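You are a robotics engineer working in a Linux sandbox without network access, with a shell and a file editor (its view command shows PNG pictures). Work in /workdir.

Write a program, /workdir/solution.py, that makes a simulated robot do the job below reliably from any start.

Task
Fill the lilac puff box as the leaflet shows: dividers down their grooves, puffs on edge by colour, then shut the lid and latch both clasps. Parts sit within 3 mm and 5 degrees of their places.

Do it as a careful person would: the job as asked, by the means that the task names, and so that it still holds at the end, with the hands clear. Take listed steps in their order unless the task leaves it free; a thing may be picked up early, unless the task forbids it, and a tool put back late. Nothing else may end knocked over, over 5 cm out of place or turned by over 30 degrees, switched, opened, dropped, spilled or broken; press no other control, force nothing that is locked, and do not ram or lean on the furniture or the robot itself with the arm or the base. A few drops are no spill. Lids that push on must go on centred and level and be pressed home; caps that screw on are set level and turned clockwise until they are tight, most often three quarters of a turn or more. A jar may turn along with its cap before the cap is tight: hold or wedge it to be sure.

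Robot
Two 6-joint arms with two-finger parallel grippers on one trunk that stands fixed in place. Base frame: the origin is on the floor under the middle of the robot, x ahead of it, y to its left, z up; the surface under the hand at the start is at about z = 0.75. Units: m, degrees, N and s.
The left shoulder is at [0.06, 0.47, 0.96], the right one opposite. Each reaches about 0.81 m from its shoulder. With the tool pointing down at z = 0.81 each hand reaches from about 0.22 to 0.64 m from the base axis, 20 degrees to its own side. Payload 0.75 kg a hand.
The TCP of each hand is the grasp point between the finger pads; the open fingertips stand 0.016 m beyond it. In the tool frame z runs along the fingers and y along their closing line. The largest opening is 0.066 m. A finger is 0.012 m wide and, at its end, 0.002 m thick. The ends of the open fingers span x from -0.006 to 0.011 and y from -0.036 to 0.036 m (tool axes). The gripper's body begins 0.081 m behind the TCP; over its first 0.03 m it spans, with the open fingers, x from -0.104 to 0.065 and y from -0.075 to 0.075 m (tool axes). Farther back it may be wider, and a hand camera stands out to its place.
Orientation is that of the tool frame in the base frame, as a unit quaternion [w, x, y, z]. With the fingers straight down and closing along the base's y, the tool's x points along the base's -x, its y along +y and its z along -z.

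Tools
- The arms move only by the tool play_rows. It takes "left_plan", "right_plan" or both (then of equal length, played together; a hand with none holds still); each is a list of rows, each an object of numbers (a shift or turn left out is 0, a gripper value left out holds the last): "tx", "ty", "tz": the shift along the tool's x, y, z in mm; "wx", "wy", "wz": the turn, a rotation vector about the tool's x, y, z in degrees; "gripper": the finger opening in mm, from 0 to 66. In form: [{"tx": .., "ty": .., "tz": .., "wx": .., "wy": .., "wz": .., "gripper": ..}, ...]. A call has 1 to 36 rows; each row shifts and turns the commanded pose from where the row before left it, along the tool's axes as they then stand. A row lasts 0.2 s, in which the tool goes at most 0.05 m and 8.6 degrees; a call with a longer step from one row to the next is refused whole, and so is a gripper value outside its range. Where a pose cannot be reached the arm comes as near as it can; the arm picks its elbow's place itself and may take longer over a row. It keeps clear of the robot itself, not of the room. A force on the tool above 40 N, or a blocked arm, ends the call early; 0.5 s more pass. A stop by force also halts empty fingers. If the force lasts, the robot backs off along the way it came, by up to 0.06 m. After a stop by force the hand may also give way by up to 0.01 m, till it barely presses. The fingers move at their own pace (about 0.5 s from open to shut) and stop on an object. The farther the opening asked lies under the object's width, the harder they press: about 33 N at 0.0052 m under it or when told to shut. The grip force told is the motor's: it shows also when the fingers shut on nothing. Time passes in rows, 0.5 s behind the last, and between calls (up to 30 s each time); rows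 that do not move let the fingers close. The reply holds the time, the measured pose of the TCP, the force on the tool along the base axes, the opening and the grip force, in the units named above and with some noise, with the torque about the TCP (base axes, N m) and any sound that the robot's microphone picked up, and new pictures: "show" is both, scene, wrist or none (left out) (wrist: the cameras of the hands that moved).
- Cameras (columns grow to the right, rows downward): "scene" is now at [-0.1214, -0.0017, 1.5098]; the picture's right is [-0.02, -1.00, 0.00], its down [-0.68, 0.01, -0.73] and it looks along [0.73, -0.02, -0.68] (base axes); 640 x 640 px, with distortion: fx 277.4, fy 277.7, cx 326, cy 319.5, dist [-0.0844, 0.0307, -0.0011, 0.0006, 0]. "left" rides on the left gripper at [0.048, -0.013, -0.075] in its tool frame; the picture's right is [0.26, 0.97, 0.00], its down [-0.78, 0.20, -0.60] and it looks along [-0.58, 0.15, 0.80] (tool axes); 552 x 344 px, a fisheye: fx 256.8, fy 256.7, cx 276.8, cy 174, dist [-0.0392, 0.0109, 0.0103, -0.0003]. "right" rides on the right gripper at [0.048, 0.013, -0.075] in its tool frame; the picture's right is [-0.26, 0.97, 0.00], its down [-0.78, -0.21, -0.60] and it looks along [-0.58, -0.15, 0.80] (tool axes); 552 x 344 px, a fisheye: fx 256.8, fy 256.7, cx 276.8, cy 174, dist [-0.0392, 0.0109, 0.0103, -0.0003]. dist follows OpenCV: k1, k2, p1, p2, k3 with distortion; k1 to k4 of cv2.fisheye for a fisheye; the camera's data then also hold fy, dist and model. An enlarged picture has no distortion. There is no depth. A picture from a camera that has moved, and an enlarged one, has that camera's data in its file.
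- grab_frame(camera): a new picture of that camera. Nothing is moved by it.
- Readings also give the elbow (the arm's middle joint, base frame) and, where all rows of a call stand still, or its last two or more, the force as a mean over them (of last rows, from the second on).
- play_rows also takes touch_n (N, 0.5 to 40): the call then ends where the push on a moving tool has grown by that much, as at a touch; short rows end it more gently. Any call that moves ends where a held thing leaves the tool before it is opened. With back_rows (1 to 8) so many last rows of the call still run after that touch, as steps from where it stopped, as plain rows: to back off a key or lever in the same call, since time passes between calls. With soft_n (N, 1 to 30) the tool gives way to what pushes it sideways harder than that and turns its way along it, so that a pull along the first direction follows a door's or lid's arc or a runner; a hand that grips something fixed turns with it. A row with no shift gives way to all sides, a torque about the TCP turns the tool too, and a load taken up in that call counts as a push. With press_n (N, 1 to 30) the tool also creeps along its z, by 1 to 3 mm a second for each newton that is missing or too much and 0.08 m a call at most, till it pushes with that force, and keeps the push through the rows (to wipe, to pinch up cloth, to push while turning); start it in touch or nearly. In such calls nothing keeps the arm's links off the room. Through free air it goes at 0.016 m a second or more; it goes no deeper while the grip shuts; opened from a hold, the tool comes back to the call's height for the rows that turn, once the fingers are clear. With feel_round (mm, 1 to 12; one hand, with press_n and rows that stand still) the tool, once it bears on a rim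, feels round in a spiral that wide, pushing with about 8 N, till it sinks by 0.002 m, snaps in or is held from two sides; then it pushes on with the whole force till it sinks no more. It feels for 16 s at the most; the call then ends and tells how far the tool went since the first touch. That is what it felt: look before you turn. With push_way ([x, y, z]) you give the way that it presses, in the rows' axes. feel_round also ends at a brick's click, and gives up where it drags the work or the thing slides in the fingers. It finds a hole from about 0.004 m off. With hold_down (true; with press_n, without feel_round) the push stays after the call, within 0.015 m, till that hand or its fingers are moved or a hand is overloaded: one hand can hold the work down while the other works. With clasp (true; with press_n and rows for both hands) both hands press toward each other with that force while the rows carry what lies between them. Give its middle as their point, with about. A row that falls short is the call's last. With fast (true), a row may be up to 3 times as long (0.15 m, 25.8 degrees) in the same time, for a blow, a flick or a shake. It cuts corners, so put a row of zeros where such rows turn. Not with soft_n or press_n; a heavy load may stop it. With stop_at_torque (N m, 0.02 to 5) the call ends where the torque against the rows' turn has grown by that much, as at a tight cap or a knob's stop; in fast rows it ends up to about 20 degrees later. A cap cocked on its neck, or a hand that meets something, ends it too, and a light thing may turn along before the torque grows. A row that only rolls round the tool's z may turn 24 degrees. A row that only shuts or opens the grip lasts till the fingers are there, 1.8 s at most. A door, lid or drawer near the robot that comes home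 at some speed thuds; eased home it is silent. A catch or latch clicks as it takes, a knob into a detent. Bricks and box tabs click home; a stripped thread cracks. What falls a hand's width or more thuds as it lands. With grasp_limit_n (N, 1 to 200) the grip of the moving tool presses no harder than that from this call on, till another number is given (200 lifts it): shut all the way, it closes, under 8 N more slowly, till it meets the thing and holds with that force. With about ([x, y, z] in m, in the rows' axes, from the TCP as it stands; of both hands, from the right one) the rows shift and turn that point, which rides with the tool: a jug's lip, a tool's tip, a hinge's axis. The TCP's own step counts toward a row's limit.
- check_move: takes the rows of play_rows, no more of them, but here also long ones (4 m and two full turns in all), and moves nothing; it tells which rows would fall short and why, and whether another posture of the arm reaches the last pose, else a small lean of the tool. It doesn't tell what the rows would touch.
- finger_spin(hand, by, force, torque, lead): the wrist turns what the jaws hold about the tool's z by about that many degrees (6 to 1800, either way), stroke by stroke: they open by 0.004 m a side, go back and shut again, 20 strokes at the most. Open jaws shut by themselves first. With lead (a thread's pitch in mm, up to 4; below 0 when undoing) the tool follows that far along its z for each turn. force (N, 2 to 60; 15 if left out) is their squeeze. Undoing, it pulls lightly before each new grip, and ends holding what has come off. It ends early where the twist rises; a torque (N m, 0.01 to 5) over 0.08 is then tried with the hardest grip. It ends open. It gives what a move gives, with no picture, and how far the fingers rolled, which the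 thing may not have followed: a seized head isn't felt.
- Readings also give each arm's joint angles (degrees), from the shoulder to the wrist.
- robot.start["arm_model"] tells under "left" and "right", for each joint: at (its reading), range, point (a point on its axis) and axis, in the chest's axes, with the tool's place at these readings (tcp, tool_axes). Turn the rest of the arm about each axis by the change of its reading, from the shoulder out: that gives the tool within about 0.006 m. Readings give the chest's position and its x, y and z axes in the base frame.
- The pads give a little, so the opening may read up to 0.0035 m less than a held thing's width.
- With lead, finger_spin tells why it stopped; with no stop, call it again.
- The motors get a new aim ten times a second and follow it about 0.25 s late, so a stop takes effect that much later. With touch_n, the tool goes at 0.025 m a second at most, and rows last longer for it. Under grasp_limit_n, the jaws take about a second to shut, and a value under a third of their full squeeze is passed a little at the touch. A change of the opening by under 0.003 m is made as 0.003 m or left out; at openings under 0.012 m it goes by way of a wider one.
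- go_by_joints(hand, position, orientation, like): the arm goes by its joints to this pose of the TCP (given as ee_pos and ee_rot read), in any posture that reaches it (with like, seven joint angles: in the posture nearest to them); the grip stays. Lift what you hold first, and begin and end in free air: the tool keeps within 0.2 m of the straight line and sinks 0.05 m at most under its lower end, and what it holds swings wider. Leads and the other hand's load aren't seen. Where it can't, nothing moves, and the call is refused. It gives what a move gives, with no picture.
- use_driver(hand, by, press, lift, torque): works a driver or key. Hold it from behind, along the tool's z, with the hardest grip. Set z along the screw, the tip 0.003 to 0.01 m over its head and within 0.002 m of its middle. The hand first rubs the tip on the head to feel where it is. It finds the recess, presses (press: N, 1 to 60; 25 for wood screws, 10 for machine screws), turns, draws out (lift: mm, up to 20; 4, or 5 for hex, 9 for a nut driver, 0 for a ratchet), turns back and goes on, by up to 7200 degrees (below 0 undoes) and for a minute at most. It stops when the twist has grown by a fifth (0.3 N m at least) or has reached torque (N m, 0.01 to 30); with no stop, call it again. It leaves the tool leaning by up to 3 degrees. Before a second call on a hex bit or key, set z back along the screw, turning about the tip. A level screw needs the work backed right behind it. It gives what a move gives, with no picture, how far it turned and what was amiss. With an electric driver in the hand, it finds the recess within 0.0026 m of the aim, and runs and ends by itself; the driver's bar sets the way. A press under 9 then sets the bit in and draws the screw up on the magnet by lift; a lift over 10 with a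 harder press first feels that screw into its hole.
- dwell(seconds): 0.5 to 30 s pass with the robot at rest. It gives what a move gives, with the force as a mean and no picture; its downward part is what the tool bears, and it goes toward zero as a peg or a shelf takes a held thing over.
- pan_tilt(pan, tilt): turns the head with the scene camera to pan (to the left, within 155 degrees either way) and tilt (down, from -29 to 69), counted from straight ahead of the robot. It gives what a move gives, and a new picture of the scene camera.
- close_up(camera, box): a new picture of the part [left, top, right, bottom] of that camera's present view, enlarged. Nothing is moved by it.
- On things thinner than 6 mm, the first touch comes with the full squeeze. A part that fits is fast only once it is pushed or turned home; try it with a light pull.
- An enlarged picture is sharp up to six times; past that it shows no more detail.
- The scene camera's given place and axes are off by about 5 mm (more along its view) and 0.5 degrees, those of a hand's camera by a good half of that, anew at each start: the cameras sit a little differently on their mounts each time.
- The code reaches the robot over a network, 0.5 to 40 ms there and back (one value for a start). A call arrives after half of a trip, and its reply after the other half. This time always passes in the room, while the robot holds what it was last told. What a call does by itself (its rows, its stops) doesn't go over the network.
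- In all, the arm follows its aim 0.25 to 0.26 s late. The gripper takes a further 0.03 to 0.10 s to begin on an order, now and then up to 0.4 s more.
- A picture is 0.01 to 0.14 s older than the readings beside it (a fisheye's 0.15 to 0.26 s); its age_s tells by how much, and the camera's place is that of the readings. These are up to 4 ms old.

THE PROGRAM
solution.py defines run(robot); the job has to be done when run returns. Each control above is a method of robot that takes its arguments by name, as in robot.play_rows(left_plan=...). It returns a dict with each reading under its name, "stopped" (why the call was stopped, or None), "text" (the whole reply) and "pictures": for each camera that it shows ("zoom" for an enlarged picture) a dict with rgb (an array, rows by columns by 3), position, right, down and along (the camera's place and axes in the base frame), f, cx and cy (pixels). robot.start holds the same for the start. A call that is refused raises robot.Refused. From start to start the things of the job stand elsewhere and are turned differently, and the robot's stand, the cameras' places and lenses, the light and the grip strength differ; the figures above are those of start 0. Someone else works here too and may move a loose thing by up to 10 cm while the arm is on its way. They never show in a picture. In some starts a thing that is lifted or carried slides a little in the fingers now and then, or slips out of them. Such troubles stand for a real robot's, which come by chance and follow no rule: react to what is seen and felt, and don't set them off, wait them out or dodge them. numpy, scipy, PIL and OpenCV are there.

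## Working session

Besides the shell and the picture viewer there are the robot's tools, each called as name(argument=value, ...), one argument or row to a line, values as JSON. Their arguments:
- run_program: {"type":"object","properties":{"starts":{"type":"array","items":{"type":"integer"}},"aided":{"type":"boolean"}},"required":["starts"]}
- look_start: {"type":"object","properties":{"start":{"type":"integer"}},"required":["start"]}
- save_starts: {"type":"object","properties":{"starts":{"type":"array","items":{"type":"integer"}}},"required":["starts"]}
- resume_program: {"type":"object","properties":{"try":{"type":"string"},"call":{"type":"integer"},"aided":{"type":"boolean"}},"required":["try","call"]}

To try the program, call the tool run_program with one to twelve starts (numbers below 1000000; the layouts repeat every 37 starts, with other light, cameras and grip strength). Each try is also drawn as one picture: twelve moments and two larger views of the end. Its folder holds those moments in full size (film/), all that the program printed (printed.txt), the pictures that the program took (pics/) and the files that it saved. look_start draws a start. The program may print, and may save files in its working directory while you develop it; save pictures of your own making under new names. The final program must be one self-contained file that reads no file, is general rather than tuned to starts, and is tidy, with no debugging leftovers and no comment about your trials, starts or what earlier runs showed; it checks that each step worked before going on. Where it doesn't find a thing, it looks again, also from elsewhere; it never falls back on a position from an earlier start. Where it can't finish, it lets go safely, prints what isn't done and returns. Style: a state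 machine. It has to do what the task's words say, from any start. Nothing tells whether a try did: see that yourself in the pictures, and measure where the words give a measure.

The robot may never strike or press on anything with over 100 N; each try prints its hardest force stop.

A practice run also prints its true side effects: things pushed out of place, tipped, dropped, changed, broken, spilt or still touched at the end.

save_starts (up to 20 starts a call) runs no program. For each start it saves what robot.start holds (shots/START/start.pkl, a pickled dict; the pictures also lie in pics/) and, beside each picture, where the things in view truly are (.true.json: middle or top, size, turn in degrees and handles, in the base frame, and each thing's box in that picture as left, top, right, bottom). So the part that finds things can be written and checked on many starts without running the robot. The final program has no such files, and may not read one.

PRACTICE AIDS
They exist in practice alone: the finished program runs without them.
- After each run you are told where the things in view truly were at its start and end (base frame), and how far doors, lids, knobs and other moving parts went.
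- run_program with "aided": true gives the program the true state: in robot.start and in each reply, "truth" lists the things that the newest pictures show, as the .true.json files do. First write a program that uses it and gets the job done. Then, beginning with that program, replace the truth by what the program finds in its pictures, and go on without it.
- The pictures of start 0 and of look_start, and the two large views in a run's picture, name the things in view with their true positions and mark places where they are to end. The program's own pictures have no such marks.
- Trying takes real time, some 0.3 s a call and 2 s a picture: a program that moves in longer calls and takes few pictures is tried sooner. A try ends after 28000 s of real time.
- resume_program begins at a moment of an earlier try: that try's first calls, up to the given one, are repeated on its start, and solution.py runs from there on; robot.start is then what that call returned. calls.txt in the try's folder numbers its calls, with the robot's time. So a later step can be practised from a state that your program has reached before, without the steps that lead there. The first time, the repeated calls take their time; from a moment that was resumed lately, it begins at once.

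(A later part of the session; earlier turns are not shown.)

run_program(
  starts=[309,320,306,333,340,351,362,373,384,395],
)

```text
start 309: the program ran to its end; ended at 1176 s after 814 calls; force stops 0; side effects: none; picture: runs/054_start309/film.png
truly, at the start (base frame, m): lilac puff box middle [0.269, 0.054, 0.779], turned -80.0 degrees; divider middle [0.378, 0.47, 0.785], turned -91.0 degrees; divider middle [0.377, 0.432, 0.785], turned -91.0 degrees; divider middle [0.376, 0.394, 0.785], turned -91.0 degrees; divider middle [0.376, 0.356, 0.785], turned -91.0 degrees; divider middle [0.375, 0.318, 0.785], turned -91.0 degrees; brown cushion puff middle [0.368, -0.144, 0.785], turned -4.0 degrees; brown cushion puff middle [0.437, -0.306, 0.785], turned -4.0 degrees; purple cushion puff middle [0.281, -0.243, 0.785], turned -4.0 degrees; purple cushion puff middle [0.444, -0.202, 0.785], turned -4.0 degrees; pink cushion puff middle [0.357, -0.3, 0.785], turned -4.0 degrees; pink cushion puff middle [0.288, -0.139, 0.785], turned -4.0 degrees; yellow cushion puff middle [0.364, -0.196, 0.785], turned -4.0 degrees; yellow cushion puff middle [0.44, -0.254, 0.785], turned -4.0 degrees; green cushion puff middle [0.284, -0.191, 0.785], turned -4.0 degrees; green cushion puff middle [0.36, -0.248, 0.785], turned -4.0 degrees
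truly, at the end (base frame, m): lilac puff box middle [0.315, 0.079, 0.779], turned -77.0 degrees; divider middle [0.298, 0.165, 0.781], turned -77.0 degrees; divider middle [0.307, 0.122, 0.781], turned -77.0 degrees; divider middle [0.318, 0.079, 0.781], turned -77.0 degrees; divider middle [0.328, 0.037, 0.781], turned -77.0 degrees; divider middle [0.338, -0.005, 0.781], turned -77.0 degrees; brown cushion puff middle [0.293, 0.179, 0.781], turned 13.0 degrees; brown cushion puff middle [0.289, 0.195, 0.781], turned 13.0 degrees; purple cushion puff middle [0.304, 0.135, 0.781], turned 13.0 degrees; purple cushion puff middle [0.301, 0.153, 0.781], turned 13.0 degrees; pink cushion puff middle [0.313, 0.092, 0.781], turned 14.0 degrees; pink cushion puff middle [0.31, 0.109, 0.781], turned 14.0 degrees; yellow cushion puff middle [0.32, 0.068, 0.781], turned 14.0 degrees; yellow cushion puff middle [0.324, 0.05, 0.781], turned 14.0 degrees; green cushion puff middle [0.33, 0.025, 0.781], turned 13.0 degrees; green cushion puff middle [0.333, 0.006, 0.781], turned 14.0 degrees
Trouble: the fingers shut on no purple puff in the hand-over
Trouble: the fingers shut on no purple puff in the hand-over
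Done: the box is filled, shut and latched.

start 320: the program ran to its end; ended at 1043 s after 734 calls; force stops 0; side effects: none; picture: runs/054_start320/film.png
truly, at the start (base frame, m): lilac puff box middle [0.373, 0.09, 0.779], turned -79.0 degrees; divider middle [0.384, 0.438, 0.785], turned -90.0 degrees; divider middle [0.384, 0.4, 0.785], turned -90.0 degrees; divider middle [0.384, 0.362, 0.785], turned -90.0 degrees; divider middle [0.385, 0.324, 0.785], turned -90.0 degrees; divider middle [0.385, 0.286, 0.785], turned -90.0 degrees; brown cushion puff middle [0.419, -0.157, 0.785], turned -15.0 degrees; brown cushion puff middle [0.457, -0.329, 0.785], turned -15.0 degrees; purple cushion puff middle [0.315, -0.237, 0.785], turned -15.0 degrees; purple cushion puff middle [0.483, -0.228, 0.785], turned -15.0 degrees; pink cushion puff middle [0.379, -0.308, 0.785], turned -15.0 degrees; pink cushion puff middle [0.342, -0.137, 0.785], turned -15.0 degrees; yellow cushion puff middle [0.406, -0.208, 0.785], turned -15.0 degrees; yellow cushion puff middle [0.47, -0.279, 0.785], turned -15.0 degrees; green cushion puff middle [0.329, -0.187, 0.785], turned -15.0 degrees; green cushion puff middle [0.393, -0.258, 0.785], turned -15.0 degrees
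truly, at the end (base frame, m): lilac puff box middle [0.383, 0.081, 0.779], turned -82.0 degrees; divider middle [0.373, 0.168, 0.781], turned -82.0 degrees; divider middle [0.379, 0.125, 0.781], turned -82.0 degrees; divider middle [0.385, 0.081, 0.781], turned -82.0 degrees; divider middle [0.392, 0.038, 0.781], turned -82.0 degrees; divider middle [0.397, -0.005, 0.781], turned -82.0 degrees; brown cushion puff middle [0.37, 0.182, 0.781], turned 8.0 degrees; brown cushion puff middle [0.368, 0.198, 0.781], turned 8.0 degrees; purple cushion puff middle [0.377, 0.138, 0.781], turned 8.0 degrees; purple cushion puff middle [0.376, 0.156, 0.781], turned 8.0 degrees; pink cushion puff middle [0.381, 0.112, 0.781], turned 8.0 degrees; pink cushion puff middle [0.385, 0.095, 0.781], turned 8.0 degrees; yellow cushion puff middle [0.39, 0.051, 0.781], turned 8.0 degrees; yellow cushion puff middle [0.387, 0.068, 0.781], turned 8.0 degrees; green cushion puff middle [0.393, 0.025, 0.781], turned 9.0 degrees; green cushion puff middle [0.394, 0.007, 0.781], turned 8.0 degrees
Done: the box is filled, shut and latched.

start 306: the program crashed; ended at 429 s after 291 calls; force stops 1, the hardest at 40 N; side effects: none; picture: runs/054_start306/film.png
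truly, at the start (base frame, m): lilac puff box middle [0.471, -0.008, 0.779], turned -100.0 degrees; divider middle [0.43, 0.356, 0.785], turned -97.0 degrees; divider middle [0.426, 0.318, 0.785], turned -97.0 degrees; divider middle [0.421, 0.28, 0.785], turned -97.0 degrees; divider middle [0.417, 0.243, 0.785], turned -97.0 degrees; divider middle [0.412, 0.205, 0.785], turned -97.0 degrees; brown cushion puff middle [0.381, -0.271, 0.785], turned 10.0 degrees; brown cushion puff middle [0.487, -0.411, 0.785], turned 10.0 degrees; purple cushion puff middle [0.32, -0.388, 0.785], turned 10.0 degrees; purple cushion puff middle [0.469, -0.308, 0.785], turned 10.0 degrees; pink cushion puff middle [0.408, -0.425, 0.785], turned 10.0 degrees; pink cushion puff middle [0.302, -0.285, 0.785], turned 10.0 degrees; yellow cushion puff middle [0.39, -0.322, 0.785], turned 10.0 degrees; yellow cushion puff middle [0.478, -0.36, 0.785], turned 10.0 degrees; green cushion puff middle [0.311, -0.336, 0.785], turned 10.0 degrees; green cushion puff middle [0.399, -0.374, 0.785], turned 10.0 degrees
truly, at the end (base frame, m): lilac puff box middle [0.455, -0.003, 0.779], turned -101.0 degrees; divider middle [0.475, 0.083, 0.781], turned -101.0 degrees; divider middle [0.465, 0.04, 0.781], turned -100.0 degrees; divider middle [0.458, -0.004, 0.781], turned -100.0 degrees; divider middle [0.45, -0.046, 0.781], turned -101.0 degrees; divider middle [0.442, -0.09, 0.781], turned -101.0 degrees; brown cushion puff middle [0.476, 0.096, 0.78], turned -10.0 degrees; brown cushion puff middle [0.487, -0.41, 0.785], turned 10.0 degrees; purple cushion puff middle [0.32, -0.388, 0.785], turned 10.0 degrees; purple cushion puff middle [0.469, -0.308, 0.785], turned 10.0 degrees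; pink cushion puff middle [0.408, -0.425, 0.785], turned 10.0 degrees; pink cushion puff middle [0.302, -0.285, 0.785], turned 10.0 degrees; yellow cushion puff middle [0.39, -0.322, 0.785], turned 10.0 degrees; yellow cushion puff middle [0.478, -0.359, 0.785], turned 10.0 degrees; green cushion puff middle [0.311, -0.336, 0.785], turned 10.0 degrees; green cushion puff middle [0.399, -0.373, 0.785], turned 10.0 degrees
Trouble: the right arm was stopped: stopped in row 2 (right hand): the force on the tool passed its limit at 40 N (the readings are from after the stop); the commanded pose is now the measured one
Traceback (most recent call last):
  File "solution.py", line 2450, in run
    Job(robot).run()
    ~~~~~~~~~~~~~~^^
  File "solution.py", line 1529, in run
    state = state()
  File "solution.py", line 1872, in fetch_puff
    slot = min(j for j in tray.full if tray.colours[j] == PLACES[k][0])
ValueError: min() iterable argument is empty

start 333: the program ran to its end; ended at 964 s after 680 calls; force stops 0; side effects: none; picture: runs/054_start333/film.png
truly, at the start (base frame, m): lilac puff box middle [0.388, 0.049, 0.779], turned -95.0 degrees; divider middle [0.305, 0.407, 0.785], turned -95.0 degrees; divider middle [0.302, 0.369, 0.785], turned -95.0 degrees; divider middle [0.298, 0.331, 0.785], turned -95.0 degrees; divider middle [0.295, 0.293, 0.785], turned -95.0 degrees; divider middle [0.292, 0.255, 0.785], turned -95.0 degrees; brown cushion puff middle [0.381, -0.189, 0.785], turned 18.0 degrees; brown cushion puff middle [0.504, -0.313, 0.785], turned 18.0 degrees; purple cushion puff middle [0.336, -0.312, 0.785], turned 18.0 degrees; purple cushion puff middle [0.473, -0.214, 0.785], turned 18.0 degrees; pink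 cushion puff middle [0.428, -0.337, 0.785], turned 18.0 degrees; pink cushion puff middle [0.304, -0.213, 0.785], turned 18.0 degrees; yellow cushion puff middle [0.396, -0.238, 0.785], turned 18.0 degrees; yellow cushion puff middle [0.488, -0.264, 0.785], turned 18.0 degrees; green cushion puff middle [0.32, -0.263, 0.785], turned 18.0 degrees; green cushion puff middle [0.412, -0.288, 0.785], turned 18.0 degrees
truly, at the end (base frame, m): lilac puff box middle [0.389, 0.043, 0.779], turned -101.0 degrees; divider middle [0.408, 0.128, 0.781], turned -101.0 degrees; divider middle [0.4, 0.085, 0.781], turned -101.0 degrees; divider middle [0.392, 0.043, 0.781], turned -101.0 degrees; divider middle [0.383, -0.001, 0.781], turned -101.0 degrees; divider middle [0.376, -0.043, 0.781], turned -101.0 degrees; brown cushion puff middle [0.411, 0.143, 0.781], turned -11.0 degrees; brown cushion puff middle [0.414, 0.16, 0.781], turned -11.0 degrees; purple cushion puff middle [0.402, 0.1, 0.781], turned -11.0 degrees; purple cushion puff middle [0.406, 0.116, 0.781], turned -11.0 degrees; pink cushion puff middle [0.397, 0.074, 0.781], turned -11.0 degrees; pink cushion puff middle [0.395, 0.056, 0.781], turned -11.0 degrees; yellow cushion puff middle [0.39, 0.029, 0.781], turned -11.0 degrees; yellow cushion puff middle [0.386, 0.012, 0.781], turned -11.0 degrees; green cushion puff middle [0.38, -0.012, 0.781], turned -10.0 degrees; green cushion puff middle [0.376, -0.031, 0.781], turned -10.0 degrees
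Done: the box is filled, shut and latched.

start 340: the program ran to its end; ended at 1255 s after 858 calls; force stops 0; side effects: none; picture: runs/054_start340/film.png
truly, at the start (base frame, m): lilac puff box middle [0.402, -0.051, 0.779], turned -104.0 degrees; divider middle [0.481, 0.359, 0.785], turned -96.0 degrees; divider middle [0.478, 0.321, 0.785], turned -96.0 degrees; divider middle [0.474, 0.283, 0.785], turned -96.0 degrees; divider middle [0.47, 0.245, 0.785], turned -96.0 degrees; divider middle [0.466, 0.207, 0.785], turned -96.0 degrees; brown cushion puff middle [0.415, -0.255, 0.785], turned -3.0 degrees; brown cushion puff middle [0.487, -0.415, 0.785], turned -3.0 degrees; purple cushion puff middle [0.33, -0.355, 0.785], turned -3.0 degrees; purple cushion puff middle [0.492, -0.311, 0.785], turned -3.0 degrees; pink cushion puff middle [0.407, -0.411, 0.785], turned -3.0 degrees; pink cushion puff middle [0.335, -0.251, 0.785], turned -3.0 degrees; yellow cushion puff middle [0.412, -0.307, 0.785], turned -3.0 degrees; yellow cushion puff middle [0.489, -0.363, 0.785], turned -3.0 degrees; green cushion puff middle [0.332, -0.303, 0.785], turned -3.0 degrees; green cushion puff middle [0.41, -0.359, 0.785], turned -3.0 degrees
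truly, at the end (base frame, m): lilac puff box middle [0.406, -0.063, 0.779], turned -111.0 degrees; divider middle [0.439, 0.018, 0.781], turned -111.0 degrees; divider middle [0.424, -0.022, 0.781], turned -111.0 degrees; divider middle [0.408, -0.063, 0.781], turned -111.0 degrees; divider middle [0.393, -0.104, 0.781], turned -111.0 degrees; divider middle [0.378, -0.146, 0.781], turned -111.0 degrees; brown cushion puff middle [0.444, 0.031, 0.781], turned -20.0 degrees; brown cushion puff middle [0.448, 0.047, 0.781], turned -20.0 degrees; purple cushion puff middle [0.434, 0.007, 0.781], turned -20.0 degrees; purple cushion puff middle [0.427, -0.009, 0.781], turned -20.0 degrees; pink cushion puff middle [0.413, -0.051, 0.781], turned -21.0 degrees; pink cushion puff middle [0.418, -0.034, 0.781], turned -20.0 degrees; yellow cushion puff middle [0.404, -0.075, 0.781], turned -20.0 degrees; yellow cushion puff middle [0.397, -0.092, 0.781], turned -20.0 degrees; green cushion puff middle [0.388, -0.118, 0.781], turned -21.0 degrees; green cushion puff middle [0.382, -0.133, 0.781], turned -21.0 degrees
Done: the box is filled, shut and latched.

start 351: the program ran to its end; ended at 1145 s after 832 calls; force stops 0; side effects: none; picture: runs/054_start351/film.png
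truly, at the start (base frame, m): lilac puff box middle [0.318, 0.045, 0.779], turned -64.0 degrees; divider middle [0.359, 0.423, 0.785], turned -68.0 degrees; divider middle [0.373, 0.388, 0.785], turned -68.0 degrees; divider middle [0.387, 0.353, 0.785], turned -68.0 degrees; divider middle [0.402, 0.318, 0.785], turned -68.0 degrees; divider middle [0.416, 0.282, 0.785], turned -68.0 degrees; brown cushion puff middle [0.368, -0.183, 0.785], turned -15.0 degrees; brown cushion puff middle [0.405, -0.355, 0.785], turned -15.0 degrees; purple cushion puff middle [0.264, -0.263, 0.785], turned -15.0 degrees; purple cushion puff middle [0.432, -0.254, 0.785], turned -15.0 degrees; pink cushion puff middle [0.328, -0.334, 0.785], turned -15.0 degrees; pink cushion puff middle [0.291, -0.162, 0.785], turned -15.0 degrees; yellow cushion puff middle [0.355, -0.233, 0.785], turned -15.0 degrees; yellow cushion puff middle [0.418, -0.304, 0.785], turned -15.0 degrees; green cushion puff middle [0.277, -0.213, 0.785], turned -15.0 degrees; green cushion puff middle [0.341, -0.284, 0.785], turned -15.0 degrees
truly, at the end (base frame, m): lilac puff box middle [0.324, 0.071, 0.779], turned -60.0 degrees; divider middle [0.282, 0.147, 0.781], turned -59.0 degrees; divider middle [0.305, 0.11, 0.781], turned -59.0 degrees; divider middle [0.327, 0.072, 0.781], turned -59.0 degrees; divider middle [0.349, 0.034, 0.781], turned -59.0 degrees; divider middle [0.371, -0.003, 0.781], turned -60.0 degrees; brown cushion puff middle [0.273, 0.158, 0.781], turned 31.0 degrees; brown cushion puff middle [0.264, 0.174, 0.781], turned 31.0 degrees; purple cushion puff middle [0.288, 0.137, 0.781], turned 30.0 degrees; purple cushion puff middle [0.296, 0.121, 0.781], turned 32.0 degrees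; pink cushion puff middle [0.319, 0.084, 0.781], turned 31.0 degrees; pink cushion puff middle [0.311, 0.099, 0.781], turned 31.0 degrees; yellow cushion puff middle [0.333, 0.061, 0.781], turned -149.0 degrees; yellow cushion puff middle [0.342, 0.046, 0.781], turned 31.0 degrees; green cushion puff middle [0.355, 0.021, 0.781], turned 31.0 degrees; green cushion puff middle [0.364, 0.007, 0.781], turned 31.0 degrees
Done: the box is filled, shut and latched.

start 362: the program ran to its end; ended at 1189 s after 816 calls; force stops 0; side effects: none; picture: runs/054_start362/film.png
truly, at the start (base frame, m): lilac puff box middle [0.394, 0.126, 0.779], turned -63.0 degrees; divider middle [0.374, 0.487, 0.785], turned -96.0 degrees; divider middle [0.37, 0.449, 0.785], turned -96.0 degrees; divider middle [0.366, 0.411, 0.785], turned -96.0 degrees; divider middle [0.362, 0.373, 0.785], turned -96.0 degrees; divider middle [0.359, 0.336, 0.785], turned -96.0 degrees; brown cushion puff middle [0.375, -0.105, 0.785], turned -15.0 degrees; brown cushion puff middle [0.412, -0.277, 0.785], turned -15.0 degrees; purple cushion puff middle [0.271, -0.185, 0.785], turned -15.0 degrees; purple cushion puff middle [0.439, -0.176, 0.785], turned -15.0 degrees; pink cushion puff middle [0.334, -0.256, 0.785], turned -15.0 degrees; pink cushion puff middle [0.298, -0.084, 0.785], turned -15.0 degrees; yellow cushion puff middle [0.362, -0.155, 0.785], turned -15.0 degrees; yellow cushion puff middle [0.425, -0.227, 0.785], turned -15.0 degrees; green cushion puff middle [0.285, -0.134, 0.785], turned -15.0 degrees; green cushion puff middle [0.348, -0.206, 0.785], turned -15.0 degrees
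truly, at the end (base frame, m): lilac puff box middle [0.402, 0.153, 0.779], turned -59.0 degrees; divider middle [0.358, 0.229, 0.781], turned -59.0 degrees; divider middle [0.381, 0.192, 0.781], turned -58.0 degrees; divider middle [0.404, 0.154, 0.781], turned -59.0 degrees; divider middle [0.427, 0.117, 0.781], turned -59.0 degrees; divider middle [0.449, 0.079, 0.781], turned -59.0 degrees; brown cushion puff middle [0.35, 0.24, 0.781], turned 31.0 degrees; brown cushion puff middle [0.34, 0.255, 0.781], turned 32.0 degrees; purple cushion puff middle [0.372, 0.204, 0.781], turned 32.0 degrees; purple cushion puff middle [0.364, 0.218, 0.781], turned 31.0 degrees; pink cushion puff middle [0.387, 0.181, 0.781], turned 32.0 degrees; pink cushion puff middle [0.397, 0.166, 0.781], turned 32.0 degrees; yellow cushion puff middle [0.42, 0.127, 0.781], turned 31.0 degrees; yellow cushion puff middle [0.41, 0.143, 0.781], turned 31.0 degrees; green cushion puff middle [0.433, 0.105, 0.781], turned 31.0 degrees; green cushion puff middle [0.444, 0.091, 0.781], turned 32.0 degrees
Trouble: no clasp shows at the front of the box
Trouble: no clasp shows at the front of the box
Done: the box is filled, shut and latched.

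start 373: the program ran to its end; ended at 1408 s after 954 calls; force stops 0; side effects: none; picture: runs/054_start373/film.png
truly, at the start (base frame, m): lilac puff box middle [0.416, 0.036, 0.779], turned -102.0 degrees; divider middle [0.476, 0.408, 0.785], turned -83.0 degrees; divider middle [0.481, 0.37, 0.785], turned -83.0 degrees; divider middle [0.485, 0.332, 0.785], turned -83.0 degrees; divider middle [0.49, 0.295, 0.785], turned -83.0 degrees; divider middle [0.495, 0.257, 0.785], turned -83.0 degrees; brown cushion puff middle [0.417, -0.184, 0.785], turned -15.0 degrees; brown cushion puff middle [0.455, -0.356, 0.785], turned -15.0 degrees; purple cushion puff middle [0.313, -0.265, 0.785], turned -15.0 degrees; purple cushion puff middle [0.481, -0.255, 0.785], turned -15.0 degrees; pink cushion puff middle [0.378, -0.335, 0.785], turned -15.0 degrees; pink cushion puff middle [0.34, -0.164, 0.785], turned -15.0 degrees; yellow cushion puff middle [0.404, -0.235, 0.785], turned -15.0 degrees; yellow cushion puff middle [0.468, -0.305, 0.785], turned -15.0 degrees; green cushion puff middle [0.327, -0.214, 0.785], turned -15.0 degrees; green cushion puff middle [0.391, -0.285, 0.785], turned -15.0 degrees
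truly, at the end (base frame, m): lilac puff box middle [0.425, 0.027, 0.779], turned -106.0 degrees; divider middle [0.451, 0.11, 0.781], turned -106.0 degrees; divider middle [0.439, 0.068, 0.781], turned -106.0 degrees; divider middle [0.427, 0.026, 0.781], turned -106.0 degrees; divider middle [0.415, -0.016, 0.781], turned -106.0 degrees; divider middle [0.403, -0.058, 0.781], turned -106.0 degrees; brown cushion puff middle [0.454, 0.125, 0.781], turned -16.0 degrees; brown cushion puff middle [0.459, 0.141, 0.781], turned -17.0 degrees; purple cushion puff middle [0.442, 0.082, 0.781], turned -16.0 degrees; purple cushion puff middle [0.447, 0.099, 0.781], turned -16.0 degrees; pink cushion puff middle [0.435, 0.056, 0.781], turned -16.0 degrees; pink cushion puff middle [0.43, 0.039, 0.781], turned -17.0 degrees; yellow cushion puff middle [0.422, 0.012, 0.781], turned -16.0 degrees; yellow cushion puff middle [0.419, -0.006, 0.781], turned 164.0 degrees; green cushion puff middle [0.411, -0.031, 0.781], turned -16.0 degrees; green cushion puff middle [0.405, -0.048, 0.781], turned -16.0 degrees
Trouble: the yellow puff has left the fingers
Done: the box is filled, shut and latched.

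start 384: the program ran to its end; ended at 1122 s after 771 calls; force stops 0; side effects: none; picture: runs/054_start384/film.png
truly, at the start (base frame, m): lilac puff box middle [0.491, 0.094, 0.779], turned -77.0 degrees; divider middle [0.484, 0.466, 0.785], turned -64.0 degrees; divider middle [0.501, 0.432, 0.785], turned -64.0 degrees; divider middle [0.518, 0.398, 0.785], turned -64.0 degrees; divider middle [0.535, 0.364, 0.785], turned -64.0 degrees; divider middle [0.551, 0.33, 0.785], turned -64.0 degrees; brown cushion puff middle [0.425, -0.115, 0.785], turned 4.0 degrees; brown cushion puff middle [0.516, -0.265, 0.785], turned 4.0 degrees; purple cushion puff middle [0.353, -0.224, 0.785], turned 4.0 degrees; purple cushion puff middle [0.509, -0.161, 0.785], turned 4.0 degrees; pink cushion puff middle [0.436, -0.271, 0.785], turned 4.0 degrees; pink cushion puff middle [0.345, -0.121, 0.785], turned 4.0 degrees; yellow cushion puff middle [0.429, -0.167, 0.785], turned 4.0 degrees; yellow cushion puff middle [0.512, -0.213, 0.785], turned 4.0 degrees; green cushion puff middle [0.349, -0.172, 0.785], turned 4.0 degrees; green cushion puff middle [0.432, -0.219, 0.785], turned 4.0 degrees
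truly, at the end (base frame, m): lilac puff box middle [0.504, 0.091, 0.779], turned -82.0 degrees; divider middle [0.494, 0.178, 0.781], turned -82.0 degrees; divider middle [0.5, 0.135, 0.781], turned -82.0 degrees; divider middle [0.506, 0.091, 0.781], turned -82.0 degrees; divider middle [0.513, 0.048, 0.781], turned -82.0 degrees; divider middle [0.519, 0.004, 0.781], turned -82.0 degrees; brown cushion puff middle [0.489, 0.191, 0.781], turned 8.0 degrees; brown cushion puff middle [0.486, 0.209, 0.781], turned 8.0 degrees; purple cushion puff middle [0.496, 0.148, 0.781], turned 8.0 degrees; purple cushion puff middle [0.492, 0.166, 0.781], turned 9.0 degrees; pink cushion puff middle [0.499, 0.123, 0.781], turned 8.0 degrees; pink cushion puff middle [0.502, 0.106, 0.781], turned 8.0 degrees; yellow cushion puff middle [0.51, 0.059, 0.781], turned 8.0 degrees; yellow cushion puff middle [0.506, 0.076, 0.781], turned 8.0 degrees; green cushion puff middle [0.513, 0.032, 0.781], turned 7.0 degrees; green cushion puff middle [0.516, 0.014, 0.781], turned 7.0 degrees
Done: the box is filled, shut and latched.

start 395: the program ran to its end; ended at 1437 s after 1009 calls; force stops 0; side effects: none; picture: runs/054_start395/film.png
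truly, at the start (base frame, m): lilac puff box middle [0.518, 0.149, 0.779], turned -84.0 degrees; divider middle [0.556, 0.535, 0.785], turned -115.0 degrees; divider middle [0.54, 0.501, 0.785], turned -115.0 degrees; divider middle [0.524, 0.467, 0.785], turned -115.0 degrees; divider middle [0.508, 0.432, 0.785], turned -115.0 degrees; divider middle [0.492, 0.398, 0.785], turned -115.0 degrees; brown cushion puff middle [0.476, -0.066, 0.785], turned -5.0 degrees; brown cushion puff middle [0.541, -0.229, 0.785], turned -5.0 degrees; purple cushion puff middle [0.386, -0.162, 0.785], turned -5.0 degrees; purple cushion puff middle [0.551, -0.125, 0.785], turned -5.0 degrees; pink cushion puff middle [0.461, -0.221, 0.785], turned -5.0 degrees; pink cushion puff middle [0.396, -0.058, 0.785], turned -5.0 degrees; yellow cushion puff middle [0.471, -0.117, 0.785], turned -5.0 degrees; yellow cushion puff middle [0.546, -0.177, 0.785], turned -5.0 degrees; green cushion puff middle [0.391, -0.11, 0.785], turned -5.0 degrees; green cushion puff middle [0.466, -0.169, 0.785], turned -5.0 degrees
truly, at the end (base frame, m): lilac puff box middle [0.544, 0.132, 0.779], turned -89.0 degrees; divider middle [0.545, 0.22, 0.781], turned -89.0 degrees; divider middle [0.545, 0.176, 0.781], turned -89.0 degrees; divider middle [0.546, 0.132, 0.781], turned -89.0 degrees; divider middle [0.547, 0.088, 0.781], turned -89.0 degrees; divider middle [0.547, 0.045, 0.781], turned -89.0 degrees; brown cushion puff middle [0.542, 0.234, 0.781], turned 1.0 degrees; brown cushion puff middle [0.543, 0.25, 0.781], turned 1.0 degrees; purple cushion puff middle [0.545, 0.189, 0.781], turned 1.0 degrees; purple cushion puff middle [0.545, 0.208, 0.781], turned 1.0 degrees; pink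 cushion puff middle [0.546, 0.164, 0.781], turned 1.0 degrees; pink cushion puff middle [0.546, 0.146, 0.781], turned 0.0 degrees; yellow cushion puff middle [0.546, 0.101, 0.781], turned 0.0 degrees; yellow cushion puff middle [0.545, 0.12, 0.781], turned 0.0 degrees; green cushion puff middle [0.546, 0.055, 0.781], turned 0.0 degrees; green cushion puff middle [0.546, 0.075, 0.781], turned 0.0 degrees
Done: the box is filled, shut and latched.
```

```bash
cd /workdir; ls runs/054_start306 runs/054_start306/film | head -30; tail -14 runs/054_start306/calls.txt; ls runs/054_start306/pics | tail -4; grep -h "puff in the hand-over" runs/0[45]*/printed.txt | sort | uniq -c
```

```text
runs/054_start306:
calls.txt
film
film.png
pics
printed.txt
solution.py

runs/054_start306/film:
00_0s.png
01_23s.png
02_50s.png
03_74s.png
04_98s.png
05_123s.png
06_155s.png
07_194s.png
08_241s.png
09_301s.png
10_373s.png
11_429s.png
278 411.3 s play_rows
279 411.3 s close_up
280 413.4 s play_rows
281 414.3 s play_rows
282 415.3 s dwell
283 416.3 s dwell
284 417.3 s dwell
285 418.4 s play_rows
286 420.6 s play_rows
287 422.9 s play_rows
288 425.8 s play_rows
289 426.9 s pan_tilt
290 426.9 s close_up
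291 429.0 s play_rows
330_scene.json
330_scene.png
331_zoom.json
331_zoom.png
      1 Trouble: the fingers shut on no puff in the hand-over
      5 Trouble: the fingers shut on no purple puff in the hand-over
```

```bash
cd /workdir && ls && wc -l src/*.py && cat runs/054_start306/printed.txt | tail -30
```

```text
__pycache__
build.sh
dev.py
ed.py
final.sh
fitbox.py
fitfinger.py
fitfinger2.py
fitfinger3.py
fitpuff.py
fitwood.py
lib.py
mont.py
old
pics
r60.sh
r65.sh
reach.py
rec.sh
runs
shots
sim.py
solution.py
src
start0
stats.py
stats2.py
t1.py
t10.py
t11.py
t12.py
t13.py
t14.py
t15.py
t16.py
t17.py
t18.py
t19.py
t2.py
t20.py
t21.py
t22.py
t23.py
t24.py
t25.py
t26.py
t27.py
t28.py
t29.py
t3.py
t30.py
t31.py
t32.py
t33.py
t34.py
t35.py
t36.py
t37.py
t38.py
t39.py
t4.py
t40.py
t41.py
t42.py
t43.py
t44.py
t45.py
t46.py
t47.py
t48.py
t49.py
t5.py
t50.py
t51.py
t52.py
t52b.py
t53.py
t54.py
t55.py
t56.py
t57.py
t58.py
t59.py
t6.py
t60.py
t61.py
t62.py
t63.py
t64.py
t65.py
t66.py
t67.py
t68.py
t69.py
t7.py
t70.py
t71.py
t72.py
t8.py
t9.py
v
   366 src/arm.py
    63 src/dbg.py
    49 src/dev_arm.py
   293 src/geo.py
  1035 src/job.py
    15 src/kin_test.py
   173 src/log.py
    15 src/p1.py
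     7 src/p10.py
    22 src/p11.py
     3 src/p12.py
    15 src/p13.py
    13 src/p2.py
    16 src/p3.py
    23 src/p4.py
    31 src/p5.py
    19 src/p6.py
    55 src/p7.py
    31 src/p8.py
    52 src/p9.py
     2 src/r1.py
     2 src/s15.py
     2 src/s18.py
   584 src/things.py
   195 src/track.py
    42 src/x1.py
    26 src/x2.py
    58 src/x3.py
    66 src/x4.py
    77 src/x5.py
    22 src/x6.py
    41 src/x7.py
    52 src/x8.py
    15 src/y0.py
  3480 total
Trouble: the right arm was stopped: stopped in row 2 (right hand): the force on the tool passed its limit at 40 N (the readings are from after the stop); the commanded pose is now the measured one
Traceback (most recent call last):
  File "solution.py", line 2450, in run
    Job(robot).run()
    ~~~~~~~~~~~~~~^^
  File "solution.py", line 1529, in run
    state = state()
  File "solution.py", line 1872, in fetch_puff
    slot = min(j for j in tray.full if tray.colours[j] == PLACES[k][0])
ValueError: min() iterable argument is empty
```

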